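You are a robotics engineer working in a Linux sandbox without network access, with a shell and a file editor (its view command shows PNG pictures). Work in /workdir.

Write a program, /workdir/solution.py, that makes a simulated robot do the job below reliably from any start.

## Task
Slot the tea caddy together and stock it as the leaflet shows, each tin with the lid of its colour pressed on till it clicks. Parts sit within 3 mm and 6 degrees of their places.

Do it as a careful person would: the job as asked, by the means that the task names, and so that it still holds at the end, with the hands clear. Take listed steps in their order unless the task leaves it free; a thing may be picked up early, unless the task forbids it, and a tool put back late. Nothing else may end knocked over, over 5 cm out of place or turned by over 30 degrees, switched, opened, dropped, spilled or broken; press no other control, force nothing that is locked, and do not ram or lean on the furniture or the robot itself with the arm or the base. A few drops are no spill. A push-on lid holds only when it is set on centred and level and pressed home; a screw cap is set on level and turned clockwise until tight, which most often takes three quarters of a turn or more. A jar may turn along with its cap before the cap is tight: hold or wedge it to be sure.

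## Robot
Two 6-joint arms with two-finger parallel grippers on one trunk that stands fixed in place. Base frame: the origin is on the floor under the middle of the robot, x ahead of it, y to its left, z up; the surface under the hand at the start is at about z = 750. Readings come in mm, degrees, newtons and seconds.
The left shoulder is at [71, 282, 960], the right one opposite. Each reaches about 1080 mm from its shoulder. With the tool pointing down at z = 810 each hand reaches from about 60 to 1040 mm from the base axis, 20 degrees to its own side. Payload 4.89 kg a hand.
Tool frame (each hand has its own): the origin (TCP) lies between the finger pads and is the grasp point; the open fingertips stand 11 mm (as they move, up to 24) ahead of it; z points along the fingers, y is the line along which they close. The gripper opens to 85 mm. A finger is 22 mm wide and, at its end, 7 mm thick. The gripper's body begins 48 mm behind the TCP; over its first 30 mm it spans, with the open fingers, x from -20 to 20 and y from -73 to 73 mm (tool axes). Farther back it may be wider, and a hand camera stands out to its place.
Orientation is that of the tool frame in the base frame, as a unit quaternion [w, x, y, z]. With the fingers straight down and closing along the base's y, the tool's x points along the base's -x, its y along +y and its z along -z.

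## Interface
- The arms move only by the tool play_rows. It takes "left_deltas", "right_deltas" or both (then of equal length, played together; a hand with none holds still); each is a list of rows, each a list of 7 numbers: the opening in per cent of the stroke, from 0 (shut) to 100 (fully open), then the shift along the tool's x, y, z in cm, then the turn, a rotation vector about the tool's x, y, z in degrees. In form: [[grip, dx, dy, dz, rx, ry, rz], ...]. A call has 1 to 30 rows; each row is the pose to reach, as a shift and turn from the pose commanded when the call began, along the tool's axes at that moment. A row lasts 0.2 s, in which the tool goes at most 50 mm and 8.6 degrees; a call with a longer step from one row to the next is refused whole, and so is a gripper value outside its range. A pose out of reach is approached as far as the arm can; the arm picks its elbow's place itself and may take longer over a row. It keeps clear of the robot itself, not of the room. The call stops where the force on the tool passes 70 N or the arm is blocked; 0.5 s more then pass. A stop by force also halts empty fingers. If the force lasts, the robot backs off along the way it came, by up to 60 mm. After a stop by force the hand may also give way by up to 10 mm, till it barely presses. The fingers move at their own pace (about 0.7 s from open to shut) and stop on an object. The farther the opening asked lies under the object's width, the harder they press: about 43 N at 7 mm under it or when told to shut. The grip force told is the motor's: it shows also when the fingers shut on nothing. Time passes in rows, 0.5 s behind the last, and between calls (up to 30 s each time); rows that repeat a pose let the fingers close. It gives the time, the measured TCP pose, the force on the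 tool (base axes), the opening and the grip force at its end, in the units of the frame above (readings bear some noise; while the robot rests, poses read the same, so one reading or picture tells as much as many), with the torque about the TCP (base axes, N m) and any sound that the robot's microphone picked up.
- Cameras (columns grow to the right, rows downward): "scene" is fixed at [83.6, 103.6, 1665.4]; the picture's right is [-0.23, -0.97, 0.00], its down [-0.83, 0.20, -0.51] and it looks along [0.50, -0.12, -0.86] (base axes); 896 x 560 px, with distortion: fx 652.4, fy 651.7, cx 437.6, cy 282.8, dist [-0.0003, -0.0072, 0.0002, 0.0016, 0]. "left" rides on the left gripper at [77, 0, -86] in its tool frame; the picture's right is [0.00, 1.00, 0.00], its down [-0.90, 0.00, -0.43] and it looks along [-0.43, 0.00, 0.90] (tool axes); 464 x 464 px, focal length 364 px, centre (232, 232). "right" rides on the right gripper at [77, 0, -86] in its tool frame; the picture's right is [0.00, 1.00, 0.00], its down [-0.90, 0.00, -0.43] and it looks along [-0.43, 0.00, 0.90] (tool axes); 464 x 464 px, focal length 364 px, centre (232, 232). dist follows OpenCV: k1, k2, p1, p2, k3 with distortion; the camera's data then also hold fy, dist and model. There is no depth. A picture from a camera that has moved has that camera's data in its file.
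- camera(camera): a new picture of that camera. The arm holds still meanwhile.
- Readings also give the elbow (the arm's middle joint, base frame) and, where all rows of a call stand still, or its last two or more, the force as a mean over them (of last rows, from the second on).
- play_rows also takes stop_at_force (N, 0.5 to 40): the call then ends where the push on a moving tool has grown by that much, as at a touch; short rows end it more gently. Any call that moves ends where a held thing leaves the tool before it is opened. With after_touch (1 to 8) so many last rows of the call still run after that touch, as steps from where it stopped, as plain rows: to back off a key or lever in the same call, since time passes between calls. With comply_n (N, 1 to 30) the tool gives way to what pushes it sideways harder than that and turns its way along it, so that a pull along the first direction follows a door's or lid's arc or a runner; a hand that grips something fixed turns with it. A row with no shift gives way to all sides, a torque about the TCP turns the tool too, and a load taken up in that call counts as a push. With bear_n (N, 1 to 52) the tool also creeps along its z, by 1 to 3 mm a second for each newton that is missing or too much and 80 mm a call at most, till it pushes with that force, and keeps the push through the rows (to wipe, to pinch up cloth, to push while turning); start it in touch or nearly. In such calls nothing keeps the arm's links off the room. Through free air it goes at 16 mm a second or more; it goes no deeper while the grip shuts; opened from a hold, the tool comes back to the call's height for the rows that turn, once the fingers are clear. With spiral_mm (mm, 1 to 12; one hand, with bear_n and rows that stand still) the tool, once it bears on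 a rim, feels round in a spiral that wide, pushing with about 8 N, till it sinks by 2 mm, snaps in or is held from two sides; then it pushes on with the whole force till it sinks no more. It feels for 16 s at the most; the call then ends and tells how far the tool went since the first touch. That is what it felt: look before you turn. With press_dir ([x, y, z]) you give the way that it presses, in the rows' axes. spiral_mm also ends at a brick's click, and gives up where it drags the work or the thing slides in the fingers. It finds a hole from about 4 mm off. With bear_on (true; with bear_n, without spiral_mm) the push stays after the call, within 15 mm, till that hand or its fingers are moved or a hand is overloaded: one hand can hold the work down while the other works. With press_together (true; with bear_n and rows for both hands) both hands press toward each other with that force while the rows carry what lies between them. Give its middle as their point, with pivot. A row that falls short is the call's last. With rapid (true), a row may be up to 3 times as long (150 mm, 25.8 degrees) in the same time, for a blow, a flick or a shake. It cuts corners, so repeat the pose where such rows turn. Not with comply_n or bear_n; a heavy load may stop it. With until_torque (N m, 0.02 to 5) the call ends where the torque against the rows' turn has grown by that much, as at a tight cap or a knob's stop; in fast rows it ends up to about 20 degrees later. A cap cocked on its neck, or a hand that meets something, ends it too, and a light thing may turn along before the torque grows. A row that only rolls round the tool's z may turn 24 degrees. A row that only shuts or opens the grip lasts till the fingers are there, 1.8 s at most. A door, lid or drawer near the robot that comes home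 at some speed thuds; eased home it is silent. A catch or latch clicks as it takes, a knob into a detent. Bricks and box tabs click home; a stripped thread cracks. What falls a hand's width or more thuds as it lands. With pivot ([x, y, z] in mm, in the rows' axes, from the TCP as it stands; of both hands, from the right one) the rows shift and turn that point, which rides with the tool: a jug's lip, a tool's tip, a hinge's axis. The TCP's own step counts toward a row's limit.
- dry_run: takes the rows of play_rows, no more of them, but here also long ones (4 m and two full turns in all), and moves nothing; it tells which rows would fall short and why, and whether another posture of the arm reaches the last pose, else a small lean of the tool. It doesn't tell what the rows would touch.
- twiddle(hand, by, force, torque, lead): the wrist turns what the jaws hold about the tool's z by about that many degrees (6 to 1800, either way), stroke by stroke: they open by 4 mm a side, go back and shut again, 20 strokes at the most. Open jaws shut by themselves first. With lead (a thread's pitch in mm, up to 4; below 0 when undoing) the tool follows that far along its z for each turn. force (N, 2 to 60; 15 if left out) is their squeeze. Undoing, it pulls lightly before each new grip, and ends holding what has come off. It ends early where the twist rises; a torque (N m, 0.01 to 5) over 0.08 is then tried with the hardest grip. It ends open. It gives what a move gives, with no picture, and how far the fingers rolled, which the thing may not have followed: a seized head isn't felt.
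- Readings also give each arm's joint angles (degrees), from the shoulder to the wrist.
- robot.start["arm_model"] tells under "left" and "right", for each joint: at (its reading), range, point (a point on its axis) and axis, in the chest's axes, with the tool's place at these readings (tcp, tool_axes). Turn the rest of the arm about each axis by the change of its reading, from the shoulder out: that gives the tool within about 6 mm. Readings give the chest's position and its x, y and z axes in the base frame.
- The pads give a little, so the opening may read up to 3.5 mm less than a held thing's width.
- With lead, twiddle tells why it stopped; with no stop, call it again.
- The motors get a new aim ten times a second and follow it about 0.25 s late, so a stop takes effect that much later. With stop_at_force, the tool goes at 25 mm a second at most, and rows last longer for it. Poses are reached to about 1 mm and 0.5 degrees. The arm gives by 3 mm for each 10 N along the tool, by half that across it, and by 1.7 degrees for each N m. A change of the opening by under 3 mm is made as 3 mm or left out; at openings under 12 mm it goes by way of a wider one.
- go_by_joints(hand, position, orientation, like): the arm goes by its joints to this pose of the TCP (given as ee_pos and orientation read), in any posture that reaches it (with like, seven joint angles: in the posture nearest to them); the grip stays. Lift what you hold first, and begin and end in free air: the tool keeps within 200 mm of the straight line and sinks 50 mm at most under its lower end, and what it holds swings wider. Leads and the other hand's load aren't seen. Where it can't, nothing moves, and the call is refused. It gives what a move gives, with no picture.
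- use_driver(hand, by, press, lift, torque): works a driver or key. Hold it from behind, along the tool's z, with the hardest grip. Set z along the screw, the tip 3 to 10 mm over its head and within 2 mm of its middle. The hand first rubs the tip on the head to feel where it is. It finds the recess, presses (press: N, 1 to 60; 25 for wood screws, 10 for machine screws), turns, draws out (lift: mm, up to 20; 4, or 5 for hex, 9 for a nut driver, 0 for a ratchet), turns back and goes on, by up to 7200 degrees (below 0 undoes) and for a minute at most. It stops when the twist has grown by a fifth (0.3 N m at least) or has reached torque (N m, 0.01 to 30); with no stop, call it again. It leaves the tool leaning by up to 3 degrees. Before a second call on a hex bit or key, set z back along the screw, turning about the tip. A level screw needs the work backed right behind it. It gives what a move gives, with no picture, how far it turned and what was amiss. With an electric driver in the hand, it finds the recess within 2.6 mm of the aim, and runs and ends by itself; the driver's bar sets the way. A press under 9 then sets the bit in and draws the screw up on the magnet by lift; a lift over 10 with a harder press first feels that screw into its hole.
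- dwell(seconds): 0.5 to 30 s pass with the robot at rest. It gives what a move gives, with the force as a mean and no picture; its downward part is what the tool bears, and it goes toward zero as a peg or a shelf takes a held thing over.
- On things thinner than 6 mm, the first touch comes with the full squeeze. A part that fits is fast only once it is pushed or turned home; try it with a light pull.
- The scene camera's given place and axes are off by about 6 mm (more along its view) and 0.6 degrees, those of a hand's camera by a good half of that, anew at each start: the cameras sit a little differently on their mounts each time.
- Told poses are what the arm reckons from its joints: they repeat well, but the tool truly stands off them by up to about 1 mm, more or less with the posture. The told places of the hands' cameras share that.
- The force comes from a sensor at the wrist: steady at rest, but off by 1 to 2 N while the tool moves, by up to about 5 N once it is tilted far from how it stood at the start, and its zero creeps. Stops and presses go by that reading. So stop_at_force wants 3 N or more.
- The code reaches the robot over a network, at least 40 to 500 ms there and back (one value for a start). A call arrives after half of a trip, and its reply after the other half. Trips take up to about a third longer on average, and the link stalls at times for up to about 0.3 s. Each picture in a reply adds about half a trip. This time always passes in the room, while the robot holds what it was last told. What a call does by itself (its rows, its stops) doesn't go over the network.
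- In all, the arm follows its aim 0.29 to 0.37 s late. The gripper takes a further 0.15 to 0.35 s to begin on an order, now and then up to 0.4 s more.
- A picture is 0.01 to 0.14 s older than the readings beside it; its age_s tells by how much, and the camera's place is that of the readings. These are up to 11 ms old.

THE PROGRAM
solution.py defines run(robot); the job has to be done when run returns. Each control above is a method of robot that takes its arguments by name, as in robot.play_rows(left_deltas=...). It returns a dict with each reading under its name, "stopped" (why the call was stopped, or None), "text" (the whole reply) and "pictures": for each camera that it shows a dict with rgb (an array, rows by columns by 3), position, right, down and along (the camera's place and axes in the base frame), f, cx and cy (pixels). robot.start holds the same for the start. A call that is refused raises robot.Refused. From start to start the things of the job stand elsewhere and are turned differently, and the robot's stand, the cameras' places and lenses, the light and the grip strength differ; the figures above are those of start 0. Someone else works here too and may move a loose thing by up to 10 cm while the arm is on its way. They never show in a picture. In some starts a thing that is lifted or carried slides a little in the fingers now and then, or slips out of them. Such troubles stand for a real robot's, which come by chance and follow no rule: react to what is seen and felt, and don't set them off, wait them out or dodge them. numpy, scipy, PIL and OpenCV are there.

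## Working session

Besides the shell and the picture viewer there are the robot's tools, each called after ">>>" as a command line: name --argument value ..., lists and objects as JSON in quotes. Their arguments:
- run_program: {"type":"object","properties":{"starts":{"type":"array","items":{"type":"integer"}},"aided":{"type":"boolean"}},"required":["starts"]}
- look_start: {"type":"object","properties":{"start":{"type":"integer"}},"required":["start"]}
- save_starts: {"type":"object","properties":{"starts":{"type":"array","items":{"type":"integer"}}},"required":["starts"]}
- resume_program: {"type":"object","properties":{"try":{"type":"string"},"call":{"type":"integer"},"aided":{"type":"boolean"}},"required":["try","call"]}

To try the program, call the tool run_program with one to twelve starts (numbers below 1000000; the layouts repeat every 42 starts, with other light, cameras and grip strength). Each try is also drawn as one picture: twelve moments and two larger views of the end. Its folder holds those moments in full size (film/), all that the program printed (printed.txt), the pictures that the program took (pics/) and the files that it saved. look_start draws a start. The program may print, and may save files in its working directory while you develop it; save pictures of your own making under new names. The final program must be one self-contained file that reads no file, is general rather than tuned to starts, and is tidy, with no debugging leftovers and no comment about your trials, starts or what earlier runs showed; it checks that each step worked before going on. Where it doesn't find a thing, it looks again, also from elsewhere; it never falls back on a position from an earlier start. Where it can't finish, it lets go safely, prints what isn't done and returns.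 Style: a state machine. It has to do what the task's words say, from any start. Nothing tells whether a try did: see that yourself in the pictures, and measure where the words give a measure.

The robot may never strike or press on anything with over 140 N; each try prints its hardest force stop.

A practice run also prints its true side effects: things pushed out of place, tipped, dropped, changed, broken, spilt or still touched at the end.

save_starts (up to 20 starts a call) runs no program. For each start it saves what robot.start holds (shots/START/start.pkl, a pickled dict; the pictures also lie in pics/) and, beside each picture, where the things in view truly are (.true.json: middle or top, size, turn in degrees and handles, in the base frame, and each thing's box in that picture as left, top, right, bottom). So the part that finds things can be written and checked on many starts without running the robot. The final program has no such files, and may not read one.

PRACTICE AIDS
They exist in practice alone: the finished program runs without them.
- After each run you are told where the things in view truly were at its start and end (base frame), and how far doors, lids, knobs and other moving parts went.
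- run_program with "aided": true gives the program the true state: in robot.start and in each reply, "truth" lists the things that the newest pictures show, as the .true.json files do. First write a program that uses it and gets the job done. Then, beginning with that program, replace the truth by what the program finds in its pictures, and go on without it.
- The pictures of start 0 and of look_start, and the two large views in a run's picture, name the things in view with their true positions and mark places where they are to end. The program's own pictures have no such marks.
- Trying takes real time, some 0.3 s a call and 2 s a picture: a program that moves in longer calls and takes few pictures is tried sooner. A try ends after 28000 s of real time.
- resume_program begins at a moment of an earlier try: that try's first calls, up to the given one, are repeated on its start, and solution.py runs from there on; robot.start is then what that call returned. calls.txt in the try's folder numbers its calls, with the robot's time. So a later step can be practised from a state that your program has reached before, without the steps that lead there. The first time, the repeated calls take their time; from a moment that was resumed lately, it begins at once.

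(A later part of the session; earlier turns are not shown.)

```bash
cd /workdir && cat src/z_job.py
```

```text
# ---------------------------------------------------------------- the job

# Where on the table the hand's camera looks, and along which line of sight: at first, and if something is still missing.
SURVEY = [(400, 70, (0.1, 0, -1)), (610, 80, (0.4, 0, -1)), (570, 300, (0.4, 0.1, -1)), (440, 260, (0, 0, -1)),
          (540, 430, (0.35, 0.45, -1)), (380, 500, (0, 0.7, -1)), (200, 400, (0, 0.1, -1)), (200, 400, (0.5, 0.2, -1))]
SECOND_SURVEY = [(100, 300, (0, 0, -1)), (200, 100, (0, 0, -1)), (360, 60, (0, 0.5, -1)), (520, 50, (0, 0.4, -1)),
                 (650, 50, (0.2, 0.3, -1)), (650, 200, (0.2, -0.4, -1)), (650, 380, (0.2, 0, -1)), (500, 200, (-0.3, 0, -1)),
                 (600, 540, (0.2, 0.2, -1)), (400, 420, (0, 0, -1)), (400, 560, (-0.2, 0.8, -1))]
MOST_STATES, MOST_SETBACKS, MOST_TRIES, MOST_MISSES = 1000, 30, 12, 4
HEIGHT_TOLERANCE, TURN_TOLERANCE = 2.3, 4.5
# How far beside its place a part may be left: after one look, after two, and at the most if it is hard to set right.
PLAIN_LEEWAY, LEAST_LEEWAY, MOST_LEEWAY = 1.1, 1.7, 2.5


class Step:
    """One part of the leaflet: a thing and its place on the base; of a lid, also the tin that it closes."""

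    def __init__(self, thing, base, place, tin=None):
        self.thing, self.base, self.place, self.tin = thing, base, place, tin
        self.done = self.clicked = self.checked = False
        self.tries = self.presses = 0
        self.leeway = LEAST_LEEWAY

    @property
    def goal(self):
        return self.base.T @ self.place

    @property
    def unpressed(self):
        return self.tin is not None and not self.clicked

    @property
    def aim(self):
        """Where the thing is brought: to its goal, but a loose lid to just where its tin stands."""
        return shifted(self.goal, (self.tin.T - self.goal)[:3, 3] * (1, 1, 0)) if self.unpressed else self.goal

    def error(self, T):
        """How far the middle of the thing at T is beside and above its goal, and by what angle it is turned."""
        shape, offset = self.thing.shape, inv(self.goal) @ T
        x, y, z = apply(offset, shape.solids[0].T[:3, 3]) - shape.solids[0].T[:3, 3]
        yaw = 0.0 if shape.solids[0].cylinder else wrap(heading(offset[:3, 0]), 180)
        return np.hypot(x, y), z, np.hypot(angle_between(offset[:3, 2], Z), yaw)

    def sits(self, T, leeway=None):
        beside, above, angle = self.error(T)
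        return beside < (leeway or self.leeway) and abs(above) < HEIGHT_TOLERANCE and angle < TURN_TOLERANCE

    def wants_sliding(self):
        return self.thing.shape not in RACK_WALLS and not self.unpressed and self.sits(self.thing.T, leeway=9)

    def wants_pressing(self):
        beside, above, angle = self.error(self.thing.T)
        proud = self.unpressed or above > HEIGHT_TOLERANCE or angle > TURN_TOLERANCE
        return self.thing.shape in (CLIP, LID) and self.presses < 3 and proud and beside < 3 and -3 < above < 9 and angle < 12


class Job:
    """The state machine: each state is a method that returns the next one."""

    def __init__(self, robot):
        self.cell = Cell(robot)
        self.arm = self.cell.left
        self.views, self.rounds, self.steps = [], [], []
        self.step = self.thing = self.plan = self.target = self.origin = None
        self.final, self.relocated, self.misses, self.setbacks, self.trouble = False, False, 0, 0, None

    def advance(self, state):
        try:
            return state()
        except (Trouble, ValueError, self.cell.robot.Refused) as trouble:
            self.trouble = trouble
            self.setbacks += 8 if isinstance(trouble, Lost) else 1
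            return self.recover if self.setbacks <= MOST_SETBACKS else self.finish

    # Getting to know the table

    def find_caddy(self):
        cell, arm = self.cell, self.cell.left
        below = arm.shoulder * (1, 0.4, 0) + (400, 0, TABLE_Z)
        hint = locate_base(View(cell.robot.camera(camera="scene")["pictures"]["scene"]))
        places = ([] if hint is None else [hint[:3, 3]]) + [below + (0, y, 0) for y in (0, -200, 200, 400)]
        for place in places:
            views = [cell.look(arm, place, 480, toward=-Z)]
            base = locate_base(views[0])
            if base is None:
                continue
            views.append(cell.look(arm, apply(base, (-40, -20, 0)), 480, toward=-Z, unlike=views, spread=15))
            base, _ = refine(GROOVED_BASE, base, views, ON_TABLE, reaches=(6, 3, 2))
            table = locate_table(base, views)
            if table is not None:
                cell.base.T, cell.table.T, self.views = base, table, views
                cell.unexplored = [STOCK_AREA.moved(table), LEAFLET_AREA.moved(table)]
                return self.calibrate
        raise Trouble("the base is not to be seen")

    def calibrate(self):
        self.views += self.cell.calibrate(self.cell.left)
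        self.rounds = [SURVEY, SECOND_SURVEY]
        return self.survey

    def survey(self):
        cell, table = self.cell, self.cell.table.T
        if not self.rounds:
            raise Trouble(self.trouble)
        for u, v, toward in self.rounds.pop(0):
            try:
                self.views.append(cell.look(cell.left, apply(table, (u, v, 20)), 370, toward=table[:3, :3] @ toward))
            except NoWay:
                continue
        return self.find_stock if self.steps else self.map_fixtures

    def map_fixtures(self):
        cell, views = self.cell, self.views
        known = cell.base.solids
        table, _ = refine(TABLE, cell.table.T, views, (5, 5, 0.5, 0, 0, 1), known, (4, 2))
        found = []
        for shape, start, span in ((FULL_RACK, RACK_ON_TABLE, 60), (TRAY, TRAY_ON_TABLE, 40), (LEAFLET, LEAFLET_ON_TABLE, 70)):
            T, support = locate_fixture(shape, table @ start, views, known, span)
            if support < 0.3:
                self.trouble = "the rack, the tray or the leaflet is not to be seen"
                return self.survey
            known += shape.at(T)
            found.append(T)
        height = (found[0][2, 3] + cell.base.T[2, 3]) / 2
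        for thing, T in zip((cell.table, cell.rack, cell.tray, cell.leaflet), [table] + found):
            thing.T = flat((*T[:2, 3], height), heading(T[:3, 0]))
        cell.parts = [Thing(WALL_NAMES[shape], shape, cell.rack.T @ rack_slot(i), "wood") for i, shape in enumerate(RACK_WALLS)]
        cell.balance(cell.left, views)
        return self.list_steps

    def list_steps(self):
        cell = self.cell
        cell.leaflet.T, teas, sundries = read_leaflet(cell.leaflet.T, self.views, cell.hiders([cell.leaflet]))
        if teas is None or sundries is None:
            self.trouble = "the leaflet cannot be read"
            return self.survey
        walls = cell.parts[::-1]
        tins = [Thing(f"{colour} tin", TIN, colour=colour) for colour in teas]
        lids = [Thing(f"{colour} lid", LID, colour=colour) for colour in teas]
        pots = [Thing(f"{colour} pot", POT, colour=colour) for colour in sundries]
        clips = [Thing(f"{colour} name clip", CLIP, colour=colour) for colour in sundries]
        cell.parts += lids + tins + pots + clips

        def row(things, y, z, under=(None,) * 3):
            return [Step(thing, cell.base, flat((x, y, z)), tin) for thing, x, tin in zip(things, (-PITCH, 0, PITCH), under)]

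        self.steps = ([Step(wall, cell.base, place) for wall, (_, place) in zip(walls, WALL_PLACES)]
                      + row(clips, -PITCH, WALL_TOP - CLIP_DEPTH) + row(tins, PITCH / 2, BASE_TOP)
                      + row(lids, PITCH / 2, BASE_TOP + LID_SEAT, tins) + row(pots, -PITCH / 2, BASE_TOP))
        return self.find_stock

    def find_stock(self):
        """Looks in the views for all parts whose place is not known, and takes a closer look at doubtful ones."""
        cell = self.cell
        for thing in [part for part in cell.parts if part.T is None]:
            for looks in range(4):
                thing.T, merit = cell.find(thing, self.views)
                if merit > SURE or merit < 0.25 or looks == 3:
                    break
                self.views.append(cell.inspect(cell.left, thing, self.views[-1:]))
                thing.T = None
            thing.T, thing.seen = thing.T if merit > (SURE if self.rounds else SEEN) else None, True
        if self.rounds and any(part.T is None for part in cell.parts):
            return self.survey
        cell.unexplored = []
        return self.next_step if cell.right.calibrated or self.step else self.calibrate_right

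    def calibrate_right(self):
        """Calibrates the right hand while the base is still bare; where that fails, the left one works alone."""
        cell, arm = self.cell, self.cell.right
        for _ in range(2):
            try:
                cell.balance(arm, [cell.look(arm, apply(cell.tray.T, -50 * X), 370, without=cell.parts)])
                cell.calibrate(arm)
                break
            except Trouble:
                cell.relocate(cell.left, cell.base)
        return self.next_step

    def lose(self, thing):
        """Starts a search for a part that is not where it was thought to be: round that place, then all over the table."""
        cell = self.cell
        self.trouble, self.setbacks = f"the {thing.name} is not to be found", self.setbacks + (1 if thing.T is not None else 8)
        self.views, self.rounds = [], [SURVEY, SECOND_SURVEY]
        if thing.T is not None:
            thing.lost_at = thing.middle
            u, v, _ = apply(inv(cell.table.T), thing.lost_at)
            self.rounds.insert(0, [(u, v, (0, 0, -1)), (u - 40, v + 50, (0.4, -0.2, -1)), (u + 40, v - 50, (0.2, 0.4, -1))])
        thing.T, cell.unexplored = None, [STOCK_AREA.moved(cell.table.T)]
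        return self.survey if self.setbacks <= MOST_SETBACKS else self.finish

    def bear_out(self, thing):
        """Looks closely at a part, twice if need be, and notes its pose. Returns whether it is there."""
        cell, self.views = self.cell, []
        for _ in range(2):
            self.views.append(cell.inspect(cell.left, thing, self.views))
            for carrier in (cell.base, cell.rack):
                if thing in cell.riders(carrier) and cell.has_moved(cell.left, carrier, self.views):
                    self.views = [cell.inspect(cell.left, thing)]
            T, merit = cell.fit(thing, self.views)
            if merit > CLEAR or merit < 0.25:
                break
        there = merit > (SEEN if thing.seen else SURE)
        if there:
            thing.T, thing.seen = T, True
        return there

    # Carrying out a step

    def next_step(self):
        self.step = next((step for step in self.steps if not step.done), None)
        if self.step is None:
            return self.review
        self.thing = self.step.thing
        return self.sight if self.thing.T is not None else self.lose(self.thing)

    def sight(self):
        """Makes sure of the thing and of its neighbours."""
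        cell, thing, step = self.cell, self.thing, self.step
        if not self.bear_out(thing):
            return self.lose(thing)
        if thing is step.thing and not step.checked and (step.sits(thing.T) or step.wants_pressing()):
            self.final = True
            return self.check
        if thing.shape in (CLIP, LID, POT):
            self.orient(thing)
        views, placed = self.views, [step.thing for step in self.steps if step.done]
        near = [part for part in cell.things([thing] + placed)
                if part in cell.parts and np.linalg.norm(part.middle - thing.middle) < 180]
        for part in cell.amiss(near, views):
            if not self.bear_out(part):
                return self.lose(part)
        self.views = views
        return self.choose

    def orient(self, thing):
        """Makes the pose of a clip, a lid or a pot tell which of its ends is the open one."""
        cell = self.cell
        if abs(thing.T[2, 2]) < 0.8:
            self.views.append(cell.inspect(cell.left, thing, self.views))
            thing.T, _ = cell.fit(thing, self.views)
        thing.T = right_way_up(thing.shape, thing.T, self.views, cell.hiders([thing]))

    def choose(self):
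        """Plans the next move: to the goal, else with a wall that is alike, else to a handier place, else of a neighbour."""
        cell, thing, step = self.cell, self.thing, self.step
        planner, wanted = Planner(cell, thing), thing is step.thing
        step.tries += 1
        if step.tries > MOST_TRIES:
            return self.finish
        self.plan = planner.plan(KINDS[thing.shape].grasps, [step.aim]) if wanted else None
        self.final = self.plan is not None
        if wanted and not self.final and self.swap_walls():
            return self.next_step
        self.plan = self.plan or planner.stopover(step.aim if wanted else None)
        if self.plan:
            self.arm, thing.T = self.plan.arm, thing.T @ self.plan.turn
            self.head_for(self.plan.target)
            return self.pick
        if thing.shape in RACK_WALLS and 0.3 < abs(thing.T[2, 2]) < 0.95 and planner.shove():
            return self.shove
        placed = [step.thing for step in self.steps if step.done]
        others = [part for part in cell.things([thing] + placed) if part in cell.parts]
        others.sort(key=lambda part: part.solids[0].distance(thing.middle))
        for count in range(1, 4):
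            for chosen in itertools.combinations(others[:5], count):
                if Planner(cell, thing, chosen).stopover():
                    self.thing = next((other for other in chosen if Planner(cell, other).stopover()), chosen[0])
                    return self.sight
        raise Trouble(f"the {thing.name} cannot be got at")

    def swap_walls(self):
        """Lets a wall of the same kind that is easy to get at do for the step's own. Returns whether there is one."""
        step, wall = self.step, self.step.thing
        if wall.shape not in RACK_WALLS or nearest(apply(step.aim, wall.shape.skin), wall.solids).min() < 20:
            return False
        for later in self.steps:
            alike = later.thing.shape is wall.shape and later.thing is not wall and later.thing.T is not None
            if alike and not later.done and Planner(self.cell, later.thing).plan(KINDS[wall.shape].grasps, [step.aim]):
                step.thing, later.thing = later.thing, wall
                return True
        return False

    def shove(self):
        """Frees an end of a wall that leans on another one."""
        self.arm, start, way = Planner(self.cell, self.thing).shove()
        arm, goal = self.arm, shifted(start, (RUN_UP + SHOVE) * way)
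        self.reach(shifted(start, APPROACH * Z), 0)
        if not arm.feel(start, goal, force=10, step=4.5):
            self.thing.T = shifted(self.thing.T, SHOVE * way)
        arm.move(shifted(arm.aim, APPROACH * Z - 5 * way), step=20)
        return self.sight

    def head_for(self, target):
        self.target = inv(self.step.aim) @ target if self.final else target

    @property
    def destination(self):
        return self.step.aim @ self.target if self.final else self.target

    def reach(self, goal, grip=None):
        try:
            self.cell.go(self.arm, goal, grip)
        except NoWay:
            self.arm.bar(goal)
            raise

    def pick(self):
        cell, arm, thing, grasp = self.cell, self.arm, self.thing, self.plan.grasp
        twist, thing.seen = grasp.twist, False
        self.reach(thing.T @ twist @ grasp.tool @ pose(-APPROACH * Z), self.plan.opening)
        view = arm.picture()
        T, merit = cell.fit_level(thing, thing.T, [view])
        if merit < SEEN or np.linalg.norm(apply(T, thing.shape.solids[0].T[:3, 3]) - thing.middle) > 5:
            raise Trouble(f"the {thing.name} is no longer where it was")
        thing.T, _ = cell.fit(thing, self.views + [view])
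        if arm is cell.right:
            thing.T, _ = cell.fit_level(thing, thing.T, [view])
        tool = thing.T @ twist @ grasp.tool
        if arm.feel(tool @ pose(-50 * Z), tool, force=8, step=4.5) and apart(arm.tool, tool)[0] > 3.5:
            raise Trouble(f"a finger met something beside the {thing.name}")
        arm.set_grip(0)
        if not arm.holds(grasp.width, grasp.slack):
            arm.set_grip(min(max(self.plan.opening, arm.opening + RELEASE_PLAY), STROKE))
            raise Trouble(f"the fingers missed the {thing.name}")
        thing.T = thing.T @ twist
        thing.in_hand, thing.width, arm.load = inv(arm.aim) @ thing.T, grasp.width, thing
        self.origin, self.misses, self.relocated, self.step.checked = thing.T, 0, False, False
        if self.final and self.step.wants_sliding():
            return self.slide
        arm.move(shifted(arm.aim, headroom(thing, thing.T) * Z), step=20)
        return self.carry

    def slide(self):
        """Shifts a part that is down in the caddy already to the middle of its place."""
        self.arm.feel(shifted(self.arm.aim, (self.destination - self.thing.T)[:3, 3] * (1, 1, 0)), force=10, step=1.5)
        return self.release

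    def carry(self):
        """Brings the thing over its destination and looks at both from there."""
        cell, arm, thing, step = self.cell, self.arm, self.thing, self.step
        self.reach(shifted(self.destination, headroom(thing, self.destination) * Z) @ inv(thing.in_hand))
        view, before = arm.picture(), thing.in_hand
        in_hand = cell.fit_held(thing, view)
        thing.in_hand = before if in_hand is None else in_hand
        if self.final and not cell.follow(cell.base, [view]) and not self.relocated:
            self.relocated = True
            cell.relocate(arm, cell.base)
            return self.replan
        if self.final and step.unpressed:
            T, merit = cell.fit_level(step.tin, step.tin.T, [view])
            if merit > SURE:
                step.tin.T = between(step.tin.T, T, 0.6)
        gap, angle = apart(before, thing.in_hand)
        return self.replan if gap > 5 or angle > 4 else self.insert

    def replan(self):
        """Checks that the destination can still be reached with the thing as it is held now."""
        arm, thing = self.arm, self.thing
        cost, target = Planner(self.cell, thing).place(arm, thing.in_hand, thing.width, [self.destination], arm.aim)
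        if self.final and (cost == np.inf or self.misses > 2):
            return self.put_back
        if cost < np.inf:
            self.head_for(target)
        return self.carry

    def put_back(self):
        """Gives up the destination for now and chooses a place where the thing can be let go."""
        arm, thing = self.arm, self.thing
        planner = Planner(self.cell, thing)
        cost, target = planner.place(arm, thing.in_hand, thing.width, [self.origin], arm.aim)
        if cost == np.inf or apart(self.origin, self.destination)[0] < 1:
            places = [T for T in planner.resting_places() if apart(T, self.destination)[0] > 20]
            cost, target = planner.place(arm, thing.in_hand, thing.width, places or [self.origin], arm.aim)
        self.final, self.target = False, target if cost < np.inf else self.origin
        return self.carry

    def insert(self):
        """Lowers the thing until it touches, works it in if it has caught on an edge, and pushes it home."""
        arm, thing, kind = self.arm, self.thing, KINDS[self.thing.shape]
        seat = self.destination @ inv(thing.in_hand)
        fitted = thing.shape in RACK_WALLS or self.final and kind.push > 0
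        engaged = kind.engaged if self.final else 10.5 if fitted else 14
        arm.heard.clear()

        def caught():
            """Lowers on, slowly at the last. Returns whether the thing has stopped short of its seat."""
            if not (arm.aim[2, 3] > seat[2, 3] + 7 and arm.feel(lifted(arm.aim, seat[2, 3] + 6), force=7, step=4.5)):
                arm.feel(lifted(arm.aim, seat[2, 3] - 9), force=6, step=1.5)
            return arm.tool[2, 3] - seat[2, 3] > engaged and not arm.heard_click()

        if not (self.final and thing.shape is SHORT_WALL and self.tip_in()):
            arm.move(shifted(seat, (kind.entry + 25) * Z), step=20)
        for gropes in itertools.count():
            if not caught():
                break
            if gropes == 2 * fitted:
                self.misses, self.relocated = self.misses + 1, False
                if self.misses > MOST_MISSES and not self.final:
                    break
                arm.move(lifted(arm.aim, max(seat[2, 3] + headroom(thing, self.destination), arm.aim[2, 3] + 20)), step=20)
                return self.carry if self.misses % 2 else self.put_back
            arm.grope(3.5)
        if self.final and kind.push:
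            arm.feel(shifted(arm.aim, -(3 + 0.4 * kind.push) * Z), force=kind.push, step=1.5)
        return self.release

    def tip_in(self):
        """Sets one end of a wall into its groove and slides it up to the groove's end, so that the other end fits too."""
        arm, wall = self.arm, self.thing

        def by_end(end):
            return lambda along, up, angle: self.destination @ nudged(end, (along, 0, up, 0, angle, 0)) @ inv(end) @ inv(wall.in_hand)

        ways = [by_end(flat((0, 0, 0), yaw) @ pose(wall.shape.solids[0].half[0] * X)) for yaw in TWO_WAYS]
        tipped = max(ways, key=lambda way: arm.arm_clearance(way(0, 4, 3), self.cell.room())[0])
        arm.move(tipped(-2.5, 30, 3), step=20)
        if arm.feel(tipped(-2.5, 4.5, 3), force=8, step=3):
            return False
        arm.feel(tipped(1.3, 4.5, 3), force=8, step=1.5)
        return not arm.feel(tipped(1.3, 4, 1.5), tipped(1.3, 3, 0), force=8, step=1.5)

    def release(self):
        arm, thing = self.arm, self.thing
        if self.final and self.step.tin is not None:
            self.step.clicked |= arm.heard_click()
        thing.T = shifted(self.destination, ((arm.tool @ thing.in_hand) - self.destination)[:3, 3] * (1, 1, 0))
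        thing.in_hand, arm.load = None, None
        arm.set_grip(jaws(thing.width, RELEASE_PLAY))
        arm.move(shifted(arm.aim, headroom(thing, thing.T) * Z), step=20)
        return self.check

    def check(self):
        """Looks at what has been set down; a step is done only when its part is seen to sit in its place."""
        cell, thing, step = self.cell, self.thing, self.step
        if not self.final:
            return self.next_step if thing is step.thing or self.bear_out(thing) else self.lose(thing)
        views, step.checked = [], True
        for _ in range(2):
            views.append(cell.inspect(self.arm, thing, views))
            if cell.has_moved(self.arm, cell.base, views):
                views = [cell.inspect(self.arm, thing)]
            T, merit = self.measure(step, views)
            if merit > SURE and step.sits(T) and np.hypot(*step.error(T)[:2]) < PLAIN_LEEWAY:
                break
        if merit < SEEN:
            return self.lose(thing)
        thing.T, thing.seen = step.goal if thing.shape in RACK_WALLS and step.sits(T) else T, True
        if step.clicked:
            step.tin.T = shifted(step.tin.T, (T - step.tin.T)[:3, 3] * (1, 1, 0))
        if step.wants_pressing():
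            return self.press
        step.done = step.sits(T) and not step.unpressed
        if step.done:
            cell.left.barred, cell.right.barred = [], []
        else:
            self.trouble, step.leeway = f"the {thing.name} does not sit in its place", min(step.leeway + 0.3, MOST_LEEWAY)
        return self.next_step

    def measure(self, step, views):
        """The pose of a part in the caddy and its merit: right down in its seat, unless another pose fits clearly better."""
        home = self.cell.fit_level(step.thing, step.aim, views, KINDS[step.thing.shape].play)
        free = self.cell.fit(step.thing, views)
        return free if free[1] > home[1] + 0.1 else home

    def press(self):
        """Presses a part home with the shut fingertips. A lid that stays silent under a second press has clicked before."""
        cell, arm, thing, step = self.cell, self.arm, self.thing, self.step
        step.presses += 1
        planner, top = Planner(cell, thing), 2 * thing.shape.solids[0].half[2]
        level = pose(thing.T[:3, 3], step.goal[:3, :3])
        for grasp in from_above(0, (top,), LEANS):
            cost, T = planner.place(arm, inv(grasp.tool), 0, [level], arm.aim)
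            if cost < np.inf:
                tool = T @ grasp.tool
                self.reach(shifted(tool, 40 * Z), 0)
                arm.heard.clear()
                arm.move(shifted(tool, 10 * Z), step=20)
                arm.feel(shifted(tool, -25 * Z), force=30 + 3 * step.presses, step=1.5)
                step.clicked |= step.tin is not None and (arm.heard_click() or step.presses > 1)
                arm.move(shifted(tool, 50 * Z), step=20)
                break
        return self.check

    # Setbacks and the end

    def recover(self):
        """After a setback: sees what the hand still holds, backs off, and takes the step up again."""
        cell, arm, thing = self.cell, self.arm, self.arm.load
        arm.play([arm.aim] * 3)
        if thing is not None and arm.opening > 2:
            thing.width = arm.opening
            arm.feel(shifted(arm.aim, max(TABLE_Z + 110 - (arm.aim @ thing.in_hand)[2, 3], 5) * Z), force=25, step=4.5)
            self.misses += 1
            return self.replan if self.misses < 3 else self.put_back
        if thing is not None:
            thing.T, thing.in_hand, arm.load = arm.tool @ thing.in_hand, None, None
        if arm.aim[2, 3] < TABLE_Z + 140:
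            arm.feel(arm.aim @ pose(-50 * Z), force=25, step=4.5)
        if thing is None:
            return self.next_step if self.steps else self.find_caddy
        below = [T for T in (self.destination, self.origin) if np.linalg.norm((T - thing.T)[:2, 3]) < 15]
        if not below:
            return self.lose(thing)
        thing.T = below[0]
        return self.sight

    def review(self):
        """Looks the stocked caddy over once more; a part that seems amiss is checked again."""
        cell, views = self.cell, []
        for x, y, toward in ((0, -45, (0, 0.45, -1)), (0, 20, (0.2, 0, -1))):
            views.append(cell.look(cell.left, apply(cell.base.T, (x, y, 70)), 270, toward=cell.base.T[:3, :3] @ toward,
                                   without=cell.parts))
        if cell.has_moved(cell.left, cell.base, views):
            raise Trouble("the base has been moved")
        for step in self.steps:
            if step.thing.shape in (CLIP, LID, POT) and step.tries < MOST_TRIES:
                (T, merit), step.leeway = self.measure(step, views), MOST_LEEWAY
                if merit < SEEN or not step.sits(T):
                    step.done, step.tries = False, step.tries + 4
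                    self.step, self.thing, self.arm, self.final = step, step.thing, cell.left, True
                    return self.check
        return self.finish

    def finish(self):
        """Lets go of what is still held, takes the hands clear and says what is not done."""
        cell = self.cell
        for arm in cell.arms:
            try:
                if arm.load is not None:
                    arm.load.T, arm.load.in_hand, arm.load = None, None, None
                    arm.feel(lifted(arm.aim, TABLE_Z), force=6, step=4.5)
                    arm.set_grip(arm.opening + 2 * JAW_PLAY)
                    arm.move(shifted(arm.aim, 120 * Z), step=20)
                if cell.table.T is not None and not arm.parked:
                    cell.park(arm)
            except (Trouble, cell.robot.Refused) as trouble:
                print(f"The {arm.hand} hand could not be taken clear: {trouble}.")
        undone = [step.thing.name for step in self.steps if not step.done]
        if undone or not self.steps:
            print(f"Not done: {', '.join(undone) or 'the whole job'} ({self.trouble}).")
        else:
            print("The caddy is put together and stocked.")


def run(robot):
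    job = Job(robot)
    state = job.find_caddy
    for _ in range(MOST_STATES):
        if state == job.finish:
            break
        state = job.advance(state)
    job.finish()
```

```bash
cd /workdir && cat src/h_cell.py src/i_plan.py
```

```text
# ---------------------------------------------------------------- the robot among its things

SLIDING = (5, 5, 8)


def upright(T):
    return T[2, 2] > 0.8


class Thing:
    """A part or a fixture: what it is, where it was last seen and, while it is held, how it sits in the hand."""

    def __init__(self, name, shape, T=None, colour=None):
        self.name, self.shape, self.T, self.colour = name, shape, T, colour
        self.in_hand, self.width, self.lost_at, self.seen = None, None, None, True

    @property
    def solids(self):
        return [] if self.T is None else self.shape.at(self.T)

    @property
    def middle(self):
        return self.solids[0].T[:3, 3]

    def lies_under(self, point):
        return self.solids[0].distance(point * (1, 1, 0) + self.middle[2] * Z) < 0.1


class Cell:
    """Both arms and all that is known of the room round them."""

    def __init__(self, robot):
        self.robot, self.readings = robot, dict(robot.start)
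        self.arms = [Arm(robot, hand, self.readings) for hand in HANDS]
        self.left, self.right = self.arms
        self.table = Thing("table", TABLE)
        self.base = Thing("base", BASE)
        self.tray = Thing("tray", TRAY)
        self.rack = Thing("rack", RACK)
        self.leaflet = Thing("leaflet", LEAFLET)
        self.parts = []
        self.unexplored = [box((260, -1500, 0), (1800, 1500, TABLE_Z + 220))]

    def things(self, without=()):
        everything = [self.table, self.base, self.tray, self.rack, self.leaflet] + self.parts
        return [t for t in everything if t.T is not None and t.in_hand is None and t not in without]

    def hiders(self, without=()):
        return [solid for thing in self.things((self.table, *without)) for solid in thing.solids]

    def other(self, arm):
        return self.right if arm is self.left else self.left

    def room(self, without=()):
        """All that stands still and must not be touched."""
        wall = [] if self.table.T is None else [ROOM_WALL.moved(self.table.T)]
        return ROBOT_BODY + wall + self.unexplored + [solid for thing in self.things(without) for solid in thing.solids]

    def go(self, arm, goal, grip=None):
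        """Takes a free way to goal, parking the other arm first, and elsewhere if it is still in the way."""
        other, room = self.other(arm), self.room()

        def way_past(T):
            return arm.route(goal, room + other.solids(T)) if arm.keeps_off(goal, other.solids(T), -ARM_MARGIN / 2) else None

        if self.table.T is not None and not other.parked:
            self.park(other)
        way = way_past(other.aim)
        if way is None and self.table.T is not None and arm.route(goal, room):
            self.park(other, lambda T: arm.keeps_off(goal, other.solids(T), 20) and way_past(T))
            way = way_past(other.aim)
        if way is None:
            raise NoWay(f"the {arm.hand} arm finds no free way")
        arm.parked = False
        arm.move(*way, grip=grip)

    def park(self, arm, suits=lambda T: True):
        """Draws an arm back to its own side."""
        room = self.room()
        for goal in arm.perches():
            way = arm.keeps_off(goal, room, 15) and suits(goal) and arm.route(goal, room + self.other(arm).solids())
            if way:
                arm.move(*way)
                break
        arm.parked = True

    def vantages(self, arm, target, distance, without=(), leans=(-25, -10, 5, 20, 35), unlike=(), spread=30.0,
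                 toward=None, size=15.0):
        """Tool poses, the handiest first, from which the hand's camera has the target in clear sight.

        The line of sight differs by about spread from those of the views in unlike and is near the direction toward."""
        mount = nudged(CAMERA_MOUNT, arm.mount)
        poses, costs = [], []
        for yaw, lean, scale, aside in itertools.product(range(0, 360, 15), leans, (1.0, 1.25), (0, 14)):
            axes = hand_down(yaw, lean)
            sight = axes @ turn(Y * aside) @ mount[:3, 2]
            T = pose(target - sight * distance * scale - axes @ mount[:3, 3], axes)
            gap, angle = apart(arm.aim, T)
            cost = gap / 200 + angle / 45 + 8 * (scale - 1) + aside / 20 + abs(lean) / 60
            cost += sum(max(0, spread - angle_between(sight, target - view.eye)) / 3 for view in unlike)
            costs.append(cost + (0 if toward is None else angle_between(sight, toward) / 3))
            poses.append(T)
        poses, costs = np.array(poses), np.array(costs)
        other, hiders = self.other(arm), self.hiders(without)
        room = self.room() + (other.solids() if other.parked else [] if self.table.T is None else other.solids(next(other.perches())))
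        spare = arm.arm_clearance(poses, room)
        marks = target + size * np.array([X, -X, Y, -Y, 0 * Z])
        for i in np.flatnonzero(spare > 0):
            eye = apply(poses[i], mount[:3, 3])
            costs[i] += 12 * np.any([solid.hides(eye, marks) for solid in hiders] + [marks[:, 0] > np.inf], 0).mean()
        for i in costs.argsort():
            if spare[i] > 0 and arm.keeps_off(poses[i], room):
                yield poses[i]

    def look(self, arm, target, distance, **options):
        """A view of the target from this hand's camera."""
        for T in itertools.islice(self.vantages(arm, np.asarray(target, float), distance, **options), 12):
            try:
                self.go(arm, T)
                in_the_way = distance > 350 and arm.load is None and arm.opening < 50
                if in_the_way and arm.hand_clearance(T, hand_points(STROKE), self.room())[0] > 15:
                    arm.set_grip(STROKE)
                return arm.picture()
            except NoWay:
                continue
        raise NoWay(f"the {arm.hand} hand finds no place to look from")

    def calibrate(self, arm):
        """Fits the camera's mount, and the base's pose with it, to views of the base from several sides."""
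        views = []
        for bearing, slant, x, y in ((0, 0, 90, 0), (0, 0, -90, 0), (-90, 30, 60, 0), (0, 30, 0, 60), (90, 30, -60, 0),
                                     (180, 30, 0, -60)):
            toward = self.base.T[:3, :3] @ turn(Z * bearing) @ turn(-Y * slant) @ -Z
            views.append(self.look(arm, apply(self.base.T, (x, y, BASE_TOP)), 300, without=[self.base], toward=toward,
                                   leans=(-25, 5)))
        first = arm is self.left
        slack, hiders, fits = (8, 8, 3, 0.1, 0.1, 3) if first else (2, 2, 1.5, 0.1, 0.1, 0.2), self.hiders([self.base]), []
        for depth in (0, -6, 6):
            arm.mount = np.r_[0, 0, depth, 0, 0, 0.0]
            T, outline_support = refine(BASE, self.base.T, views, slack, hiders, (12, 8, 5, 3, 2, 1.5), arm)
            _, support = refine(GROOVED_BASE, T, views, np.zeros(6), hiders, (1.5,))
            fits.append((T, (support + outline_support) / 2, arm.mount))
        T, support, arm.mount = max(fits, key=merit_of)
        gap, angle = apart(T, self.base.T)
        if support < 0.55 or not first and (gap > 5 or angle > 0.8):
            arm.mount = np.zeros(6)
            raise Trouble(f"the {arm.hand} camera does not bear out the base")
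        if first:
            self.base.T = T
        else:
            shift = self.base.T[:3, 3] - T[:3, 3]
            arm.shift, arm.aim = arm.shift + shift, shifted(arm.aim, shift)
        arm.calibrated = True
        return views

    def balance(self, arm, views):
        """Notes how warm the tray's grey looks to this hand's camera."""
        x, y = np.meshgrid(np.arange(-122, 123, 5.0), np.arange(-112, 138, 5.0))
        points, samples = apply(self.tray.T, np.stack([x, y, TRAY_TOP + 0 * x], -1).reshape(-1, 3)), []
        for view in views:
            uv = view.project(points[view.sees(points, self.hiders([self.tray]))])
            samples += list(lookup(view.warmth, uv)[lookup(view.hsv, uv)[:, 1] < 0.2])
        if len(samples) < 100:
            raise Trouble(f"the {arm.hand} camera does not show the tray")
        arm.grey = float(np.median(samples))

    def platforms(self):
        return [thing.solids[0] for thing in (self.tray, self.base, self.rack)]

    def woodwork(self):
        return [solid for thing in self.things() if thing is self.base or thing.shape in RACK_WALLS for solid in thing.solids]

    def riders(self, carrier):
        """The parts that stand on or in the base or the rack."""
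        return [part for part in self.things() if part in self.parts and carrier.lies_under(part.middle)]

    def walled(self, carrier):
        """The shape of the base or the rack together with the walls that stand in it, and all that may hide them."""
        walls = [part for part in self.riders(carrier) if part.shape in RACK_WALLS and part.seen and upright(part.T)]
        parts = [(carrier.shape, np.eye(4))] + [(wall.shape, inv(carrier.T) @ wall.T) for wall in walls]
        return joined(parts, 4), self.hiders([carrier] + walls)

    def shift(self, carrier, T):
        """Notes a new pose of the base or the rack; what stands on it goes along."""
        for part in self.riders(carrier):
            part.T = T @ inv(carrier.T) @ part.T
        carrier.T = T

    def follow(self, carrier, views):
        """Notes just where the views show the base or the rack. Returns False if they show that it is not there."""
        shape, hiders = self.walled(carrier)
        if sum(len(shape.edges(carrier.T, view, hiders)[0]) for view in views) < 40:
            return True
        T, support = refine(shape, carrier.T, views, (1, 1, 0, 0, 0, 0.4), hiders, (4, 2.5, 1.5))
        if support > SURE:
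            self.shift(carrier, T)
        return support > 0.55

    def relocate(self, arm, carrier):
        """Finds the base or the rack again after it has been moved."""
        shape, hiders = self.walled(carrier)
        if carrier is self.base and len(shape.solids) == 1:
            shape = GROOVED_BASE
        self.unexplored = [drum(260, 0, 130).moved(carrier.T)]
        views = []
        for _ in range(3):
            views.append(self.look(arm, carrier.middle, 440, without=[carrier], unlike=views, spread=20, toward=-Z))
        coarse = sweep(shape, carrier.T, views[:2], hiders, x=(114, 6), y=(114, 6), rz=(30, 2.5))
        fine = sweep(shape, coarse, views, hiders, x=(6, 1.5), y=(6, 1.5), rz=(2.4, 0.6))
        T, support = max((refine(shape, start, views, (5, 5, 0, 0, 0, 2), hiders, (4, 3, 2, 1.5))
                          for start in (carrier.T, coarse, fine)), key=merit_of)
        self.unexplored = []
        if support < SEEN:
            raise Lost(f"the {carrier.name} is not to be found")
        self.shift(carrier, T)

    def has_moved(self, arm, carrier, views):
        """Keeps up with the base or the rack. Returns whether it had to be found in a new place."""
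        before = carrier.T
        if self.follow(carrier, views):
            return False
        self.relocate(arm, carrier)
        return max(apart(before, carrier.T)) > 2

    def fit_from(self, thing, T, views, play=None):
        return fit_loose(thing.shape, thing.colour, T, views, self.hiders([thing]), play, expected=thing.T is not None)

    def fit(self, thing, views):
        """The pose of a thing near where it is thought to be, and how well the views bear it out."""
        found = self.fit_from(thing, thing.T, views)
        if found[1] < CLEAR:
            T = sweep(thing.shape, thing.T, views, self.hiders([thing]), x=(6, 1.5), y=(6, 1.5), z=(4.5, 1.5))
            found = max(found, self.fit_from(thing, T, views), key=merit_of)
        return self.grounded(thing, *found, views)

    def fit_level(self, thing, T, views, play=SLIDING):
        """Like fit, for a thing that has the height and the tilt of T and so much play round it."""
        found = self.fit_from(thing, T, views, play)
        if found[1] < CLEAR:
            T = sweep(thing.shape, T, views, self.hiders([thing]), flat(T[:3, 3], heading(T[:3, 0])),
                      x=(1.5 * play[0], 1.5), y=(1.5 * play[1], 1.5))
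            found = max(found, self.fit_from(thing, T, views, play), key=merit_of)
        return found

    def grounded(self, thing, T, merit, views):
        """The pose and merit of a loose thing, made to rest flat on the table or the tray if the views allow that."""
        up = T[:3, np.abs(T[2, :3]).argmax()]
        up = unit(Z - T[2, 2] * T[:3, 2]) if thing.shape.solids[0].cylinder and abs(T[2, 2]) < 0.5 else up * np.sign(up[2])
        level = pose(T[:3, 3], turn(unit(np.cross(up, Z)) * angle_between(up, Z)) @ T[:3, :3])
        rest = resting(thing.shape, level, self.platforms())[0]
        slotted = thing.shape in RACK_WALLS and upright(T)
        if slotted or apart(rest, level)[1] > 0.1 or abs(rest[2, 3] - level[2, 3]) > 5 or up[2] < 0.98:
            return T, merit
        found = self.fit_from(thing, rest, views, SLIDING)
        return found if found[1] > merit - 0.08 else (T, merit)

    def fit_held(self, thing, view):
        """How the thing sits in the fingers now, as it may have slid in them, mostly downward; None if that is not seen."""
        view.held, start, pads = [], view.tool @ thing.in_hand, view.tool @ pose(12 * Z)
        slack = (1.5, 1, 1.5, 1, 1.5, 0.3)
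        T, support = refine(thing.shape, start, [view], slack, reaches=(5, 3, 2), about=pads)
        if support < 0.8:
            slid = sweep(thing.shape, start, [view], about=pads, x=(14, 1), z=(14, 1), ry=(20, 2))
            slid, better = refine(thing.shape, slid, [view], slack, reaches=(4, 3, 2), about=pads)
            x, y, z = apply(slid @ inv(start), pads[:3, 3]) - pads[:3, 3]
            astray = np.linalg.norm((x, y, max(z, 0)))
            if better > support + 0.12 + 0.07 * max(astray - 3, 0):
                T, support = slid, better
        view.held = thing.shape.at(T)
        slide = inv(pads) @ T @ inv(start) @ pads
        step = np.r_[slide[:3, 3], turn_of(slide)] * (1, 0, 1, 0, 1, 0)
        return inv(view.tool) @ stepped(start, step, pads) if support > SEEN else None

    def find(self, thing, views):
        """The likeliest pose of a part whose place is not known, and its merit."""
        wall, hiders = thing.shape in RACK_WALLS, self.hiders([self.tray])
        found = self.find_slotted(thing, views) if wall else self.find_standing(thing, views)
        if found[1] < CLEAR and thing.lost_at is not None and thing.shape is not CLIP:
            found = max(found, find_fallen(thing.shape, thing.colour, thing.lost_at, views, self.table.T, self.platforms(),
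                                           hiders, self.woodwork() * wall), key=merit_of)
        if found[0] is None:
            return found
        return self.grounded(thing, *found, nearest_views(views, found[0][:3, 3] + 20 * Z, 5, hiders))

    def find_standing(self, thing, views):
        def search(*searched):
            return find_loose(thing.shape, thing.colour, views, self.table.T, self.platforms(), self.tray.solids[1:],
< truncated lines 289-339 >
...ts grasps, the heights over its seat at which it enters
# and below which it cannot be caught on an edge, the push that takes it home, and its play there.
Kind = collections.namedtuple("Kind", "turns grasps entry engaged push play")
Plan = collections.namedtuple("Plan", "arm grasp opening turn target cost")
APPROACH, JAW_PLAY, RELEASE_PLAY, LEAST_GAP = 75.0, 11.0, 6.5, 0.7
RUN_UP, SHOVE = 22.0, 34.0


def pinch(tip, axes, width, cost):
    """The grasp that brings the middle of the fingertips to tip when they have closed to width."""
    return Grasp(pose(np.asarray(tip) - fingertip(width) * axes[:, 2], axes), width, cost)


def from_above(width, floors, leans, places=(0,), yaw=0.0, cost=0.0):
    """Grasps whose fingertips reach down to one of the floors, the first of which is the best."""
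    return [pinch((x, 0, floor + FINGER_HALF_WIDTH * abs(np.sin(np.radians(lean)))), hand_down(yaw, lean), width,
                  cost + abs(lean) / 6 + abs(floor - floors[0]) / 2 + abs(x) / 6)
            for floor, lean, x in itertools.product(floors, leans, places)]


def slanted_clip_grasps():
    """Grasps by a clip's ends that keep clear of the table both while it lies and when it stands."""
    grasps = []
    for slant, back, side in itertools.product((25, 35, 45, 55, 65), (0, 3), (90, -90)):
        sine, cosine = np.sin(np.radians(slant)), np.cos(np.radians(slant))
        tip = (0, 4.0 - back - FINGER_HALF_WIDTH * cosine, 1.5 + FINGER_HALF_WIDTH * sine)
        grasps.append(pinch(tip, turn(X * slant) @ hand_down(side), 40, back + abs(slant - 45) / 10))
    return grasps


def all_round_grasps(shape, places=(0,)):
    """Grasps across a round thing from every slant, which keep clear of the table whichever way up it is."""
    (radius, _, middle), grasps = shape.solids[0].half, []
    for lean, depth, place in itertools.product(range(-175, 180, 10), (8, 1), places):
        sine, cosine = np.sin(np.radians(lean)), np.cos(np.radians(lean))
        rise = max(1.5 + FINGER_HALF_WIDTH * abs(sine) - middle, 0) * np.sign(cosine) * (abs(cosine) > 0.4)
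        grasps.append(pinch((depth * sine, 0, middle + rise + place), hand_down(0, lean), 2 * radius,
                            abs(abs(lean) % 90 - 45) / 10 + 8 - depth + abs(place) / 4))
    return grasps


def scooping_grasps(wall):
    """Grasps by the faces of a fallen wall, at its top edge or a corner, with the fingers pitched to clear what it lies on."""
    (end, _, middle), depth, grasps = wall.solids[0].half, 15.0, []
    entries = list(itertools.product((0, end - 30, end - 9, 30 - end, 9 - end), (0, 20, -20)))
    entries += [(side * end, -side * lean) for side in (1, -1) for lean in (25, 45, 65)]
    for (x, lean), pitch in itertools.product(entries, (0, 20, -20, 33, -33)):
        pivot = pose((x, 0, 2 * middle), hand_down(0, lean)) @ pose(depth / 2 * Z)
        grasp = pinch(apply(pivot, depth / 2 * Z), pivot[:3, :3], 5, abs(x) / 20 + abs(lean) / 10 + abs(pitch) / 2)
        grasps.append(grasp._replace(twist=pivot @ pose(axes=turn(X * pitch)) @ inv(pivot),
                                     slack=depth * abs(np.tan(np.radians(pitch)))))
    return grasps


def edge_grasps(wall):
    """Grasps across a fallen wall from its top edge to its bottom edge, if the fingers open that far."""
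    end, _, middle = wall.solids[0].half
    places = (0, 30, -30, end - 26, 26 - end, end - 6, 6 - end) if 2 * middle < STROKE else ()
    return [pinch((x, side * (depth - FINGER_HALF_WIDTH * abs(np.sin(np.radians(lean)))), middle),
                  turn(X * 90 * side) @ hand_down(0, lean), 2 * middle, abs(x) / 10 + abs(lean) / 3 + 4 - depth)
            for x, side, depth, lean in itertools.product(places, (1, -1), (4, 1.2), (0, 12, -12))]


LEANS = (0, 15, -15, 28, -28, 38, -38, 48, -48)
ROUND, TWO_WAYS = np.arange(0, 360, 15), (0, 180)
KINDS = {SHORT_WALL: Kind(TWO_WAYS, from_above(5, (30,), LEANS, (0, 24, -24, 44, -44)), 14, 6.5, 18, (0.5, 0.3, 0.1)),
         LONG_WALL: Kind(TWO_WAYS, from_above(5, (20,), LEANS), 44, 16, 22, (0.5, 0.3, 0.1)),
         TALL_WALL: Kind(TWO_WAYS, from_above(5, (78,), LEANS), 44, 16, 22, (0.5, 0.3, 0.1)),
         TIN: Kind(ROUND, from_above(52, (48.5, 53), LEANS) + from_above(48, (65,), (0,), cost=1), 44, 14, 0, (5, 5, 0)),
         POT: Kind(ROUND, from_above(50, (49, 56), LEANS), 48, 14, 0, (5, 5, 0)),
         LID: Kind(ROUND, from_above(54.6, (2, 5, 7.5), LEANS), 11, 4.5, 22, (3, 3, 0)),
         CLIP: Kind(TWO_WAYS, from_above(11, (5, 9), LEANS, (0, 9, -9)), 18, 10, 25, (10, 0.6, 0.5))}
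END_GRASPS = from_above(40, (4, 9), LEANS, yaw=90)
SLANTED_GRASPS = slanted_clip_grasps()
LYING_GRASPS = [pinch((0, depth - FINGER_HALF_WIDTH * abs(np.sin(np.radians(lean))), CLIP_HEIGHT / 2),
                      turn(X * 90) @ hand_down(yaw, lean), 40 if yaw % 180 else CLIP_HEIGHT, 4 - depth + abs(lean) / 6)
                for depth in (3.5, 1.0) for yaw in (90, 270, 0, 180) for lean in LEANS[:5]]
TWISTING_GRASPS = [Grasp(grasp.tool, grasp.width, grasp.cost + abs(yaw) / 5, flat((0, 0, 0), yaw), 40 * abs(np.sin(np.radians(yaw))))
                   for grasp in from_above(11, (4,), LEANS) for yaw in (22, -22, 42, -42)]
# The grasps with which a fallen thing is stood up, and those with which it is laid down elsewhere first.
RIGHTING = {CLIP: SLANTED_GRASPS, **{shape: all_round_grasps(shape) for shape in (TIN, POT, LID)},
            **{wall: scooping_grasps(wall) for wall in WALL_NAMES}}
SHIFTING = {LID: RIGHTING[LID], **{shape: all_round_grasps(shape, (0, 20, -20)) for shape in (TIN, POT)},
            **{wall: edge_grasps(wall) for wall in WALL_NAMES},
            CLIP: LYING_GRASPS + [grasp._replace(tool=flipped(CLIP, np.eye(4)) @ grasp.tool) for grasp in SLANTED_GRASPS]}
# Places on the table at which a lying wall juts out over the edge with a top corner.
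BRINKS = np.array([flat(place, yaw + skew) for along in range(130, 560, 70) for skew in (25, -25)
                   for place, yaw in (((along, 24, 0), 0), ((24, along, 0), -90))])


def jaws(width, play):
    """An opening that leaves this much play; the gripper does not go straight to the smallest ones."""
    return max(width + play, 12.5)


def headroom(thing, T):
    """How far a thing is raised from T to be clear of its place and of all that may stand on the table."""
    return max(KINDS[thing.shape].entry + 45, TABLE_Z + 100 - T[2, 3])


class Planner:
    """Chooses the arm and the grasp with which a thing can be both picked up and put down."""

    def __init__(self, cell, thing, ignoring=()):
        self.cell, self.thing, self.kind = cell, thing, KINDS[thing.shape]
        self.room = cell.room((thing, *ignoring))
        self.turns = np.array([flat((0, 0, 0), angle) for angle in self.kind.turns])
        self.most_cant = 1.0 if thing.shape in RACK_WALLS else 0.6

    def cheapest(self, arm, poses, ways, opening, start):
        """The least cost of working at one of the tool poses, coming and going by the ways, and that pose's index."""
        stops = [poses + np.c_[way, np.zeros(len(poses))][:, :, None] * (0, 0, 0, 1) for way in ways]
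        spare = np.min([arm.arm_clearance(stop, self.room) for stop in [poses] + stops], 0)
        swing = np.degrees(Rotation.from_matrix(start[:3, :3].T @ poses[:, :3, :3]).magnitude())
        other = self.cell.other(arm)
        crowded = arm.arm_clearance(poses, other.solids(next(other.perches()))) < 10
        cant = np.abs(poses[:, 2, 1])
        bounds = np.maximum(20 - spare, 0) / 6 + swing / 150 + 8 * crowded + 25 * cant ** 2
        bounds[(spare <= 0) | (poses[:, 2, 2] > -0.3) | (cant > self.most_cant)] = np.inf
        points, best = hand_points(round(opening)), (np.inf, 0)
        if self.thing.shape in RACK_WALLS:
            points = np.vstack([points, jaw_points(opening)])
        for i in bounds.argsort():
            if bounds[i] + 2 >= best[0]:
                break
            gap = arm.hand_clearance(poses[i], points, self.room)[0]
            if gap > LEAST_GAP:
                path = [between(poses[i], stop[i], share) for stop in stops for share in (0.1, 0.25, 0.5, 1)]
                passing = arm.hand_clearance(path, points, self.room).min()
                if passing > LEAST_GAP:
                    best = min(best, (bounds[i] + 12 / min(passing, 8) + 4 / min(gap, 8), i))
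        return best

    def pick(self, arm, grasp, T):
        """The cost of taking the thing from T with this grasp, and the turn and the opening that go with it."""
        poses = T @ self.turns @ grasp.twist @ grasp.tool
        ways = [-APPROACH * poses[:, :3, 2], np.tile(headroom(self.thing, T) * Z, (len(poses), 1))]
        span = grasp.width + grasp.slack
        for play, extra in ((JAW_PLAY, 0), (RELEASE_PLAY, 4)):
            cost, i = self.cheapest(arm, poses, ways, jaws(span, play), arm.aim)
            if cost < np.inf:
                break
        return cost + extra, self.turns[i], jaws(span, play)

    def place(self, arm, in_hand, width, targets, start):
        """The cost of the best way to put the thing, held like this, on one of the targets, and its pose there."""
        places = (np.array(targets)[:, None] @ self.turns).reshape(-1, 4, 4)
        ways = [np.array([headroom(self.thing, T) * Z for T in places])]
        cost, i = self.cheapest(arm, places @ inv(in_hand), ways, jaws(width, RELEASE_PLAY), start)
        return cost, places[i]

    def plan(self, grasps, targets, source=None):
        """The cheapest plan that takes the thing to one of the targets, or None."""
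        source = self.thing.T if source is None else source
        best, least = None, np.inf
        options = [(grasp.cost + (4 if arm.side < 0 else 0), arm, grasp) for arm in self.cell.arms if arm.calibrated
                   for grasp in grasps]
        for cost, arm, grasp in sorted(options, key=lambda option: option[0]):
            if cost + 4 > least or not len(targets):
                break
            picking, turned, opening = self.pick(arm, grasp, source)
            if cost + picking + 2 < least:
                placing, target = self.place(arm, inv(grasp.tool), grasp.width, targets, source @ turned @ grasp.tool)
                if cost + picking + placing < least:
                    least = cost + picking + placing
                    best = Plan(arm, grasp, opening, turned, target, least)
        return best

    def free_spots(self, radius, count=5):
        """Places on the table or the tray with the most room round them, well within reach."""
        cell = self.cell
        u, v = np.meshgrid(np.arange(60, TABLE_WIDTH - 60, 15), np.arange(45, 520, 15))
        places = apply(cell.table.T, np.stack([u, v, 0 * u], -1).reshape(-1, 3))
        beyond = np.abs(apply(inv(cell.tray.T), places))[:, :2] - TRAY.solids[0].half[:2]
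        places[:, 2] += TRAY_TOP * (beyond.max(1) < 0)
        solids = [s for s in self.room if s.distance(places - 3 * Z).min() > 0 or s.T[2, 3] > TABLE_Z + TRAY_TOP]
        room = nearest(places + 10 * Z, solids, 110.0)
        merits = np.where((np.abs(beyond.max(1)) > 34) & (room > radius), room, -np.inf)
        span = np.linalg.norm(places - cell.left.shoulder, axis=1)
        merits -= np.maximum(np.maximum(span - 800, 380 - span), 0) / 2
        spots = []
        while len(spots) < count and merits.max() > -np.inf:
            spots.append(places[merits.argmax()])
            merits[np.linalg.norm(places - spots[-1], axis=1) < 70] = -np.inf
        return spots

    def resting_places(self, lying=False):
        """Poses in which the thing can be set down for a while."""
        cell, shape = self.cell, self.thing.shape
        stance = pose(axes=turn(X * 90 * lying)) @ pose(-shape.solids[0].T[:3, 3])
        if shape in RACK_WALLS:
            places = ([resting(shape, T @ stance, cell.platforms())[0] for T in cell.table.T @ BRINKS] if lying else
                      [cell.rack.T @ rack_slot(i) for i in range(len(RACK_WALLS))])
            others = [solid for other in (cell.things([cell.table]) if lying else cell.riders(cell.rack))
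                      if other is not self.thing for solid in other.solids]
            gaps = [nearest(apply(T, shape.skin), others, 20.0 if lying else 85.0).min() for T in places]
            return [T for T, gap in zip(places, gaps) if gap > max(max(gaps) - 5, 8)]
        yaws = range(0, 360, 30) if lying else range(0, 180, 30) if shape is CLIP else (0,)
        spots = self.free_spots(60 if lying and shape in (TIN, POT) else 42)
        return [resting(shape, flat(spot, yaw) @ stance, cell.platforms()[:1])[0] for spot in spots for yaw in yaws]

    def stopover(self, goal=None):
        """A plan that sets the thing down out of the way, and so that it can go on from there to goal; or None."""
        def first(grasps, places, good):
            while places:
                plan = self.plan(grasps, places)
                if plan is None or good(plan.target):
                    return plan
                places = [T for T in places if min(max(apart(T @ turned, plan.target)) for turned in self.turns) > 1]
            return None

        def handy(T):
            return goal is None or self.plan(self.kind.grasps, [goal], T) is not None

        def rightable(T):
            return self.plan(RIGHTING[shape], stands, T) is not None

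        shape, stands = self.thing.shape, self.resting_places()
        if shape in RACK_WALLS and self.thing.T[2, 2] > 0.98:
            return first(self.kind.grasps, stands, handy)
        if shape not in RACK_WALLS and upright(self.thing.T):
            free = nearest(self.thing.middle, self.cell.tray.solids[1:]) > 25
            others = END_GRASPS + TWISTING_GRASPS * int(free) if shape is CLIP else []
            return first(self.kind.grasps + others, stands, handy) or first(RIGHTING[shape], stands, handy)
        return first(RIGHTING[shape], stands, handy) or first(SHIFTING[shape], self.resting_places(lying=True), rightable)

    def shove(self):
        """An arm, where its shut fingertips start, and the way in which they push a leaning wall along its length; or None."""
        (end, _, middle), T, options = self.thing.shape.solids[0].half, self.thing.T, []
        for side, arm in itertools.product((1, -1), self.cell.arms):
            way = -side * unit(T[:3, 0] * (1, 1, 0))
            foot = min((apply(T, (side * end, 0, z)) for z in (8, 2 * middle - 8)), key=lambda point: point[2])
            starts = np.array([pose(foot - RUN_UP * way + fingertip(0) * Z, hand_down(heading(way) + yaw)) for yaw in (90, -90)])
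            cost, i = self.cheapest(arm, starts, [np.tile(by, (2, 1)) for by in ((RUN_UP + SHOVE) * way, APPROACH * Z)], 0, arm.aim)
            if arm.calibrated and cost < np.inf and nearest(self.thing.middle + (end + SHOVE) * way, self.room) > 20:
                options.append((cost, arm, starts[i], way))
        return min(options, key=lambda option: option[0])[1:] if options else None
```

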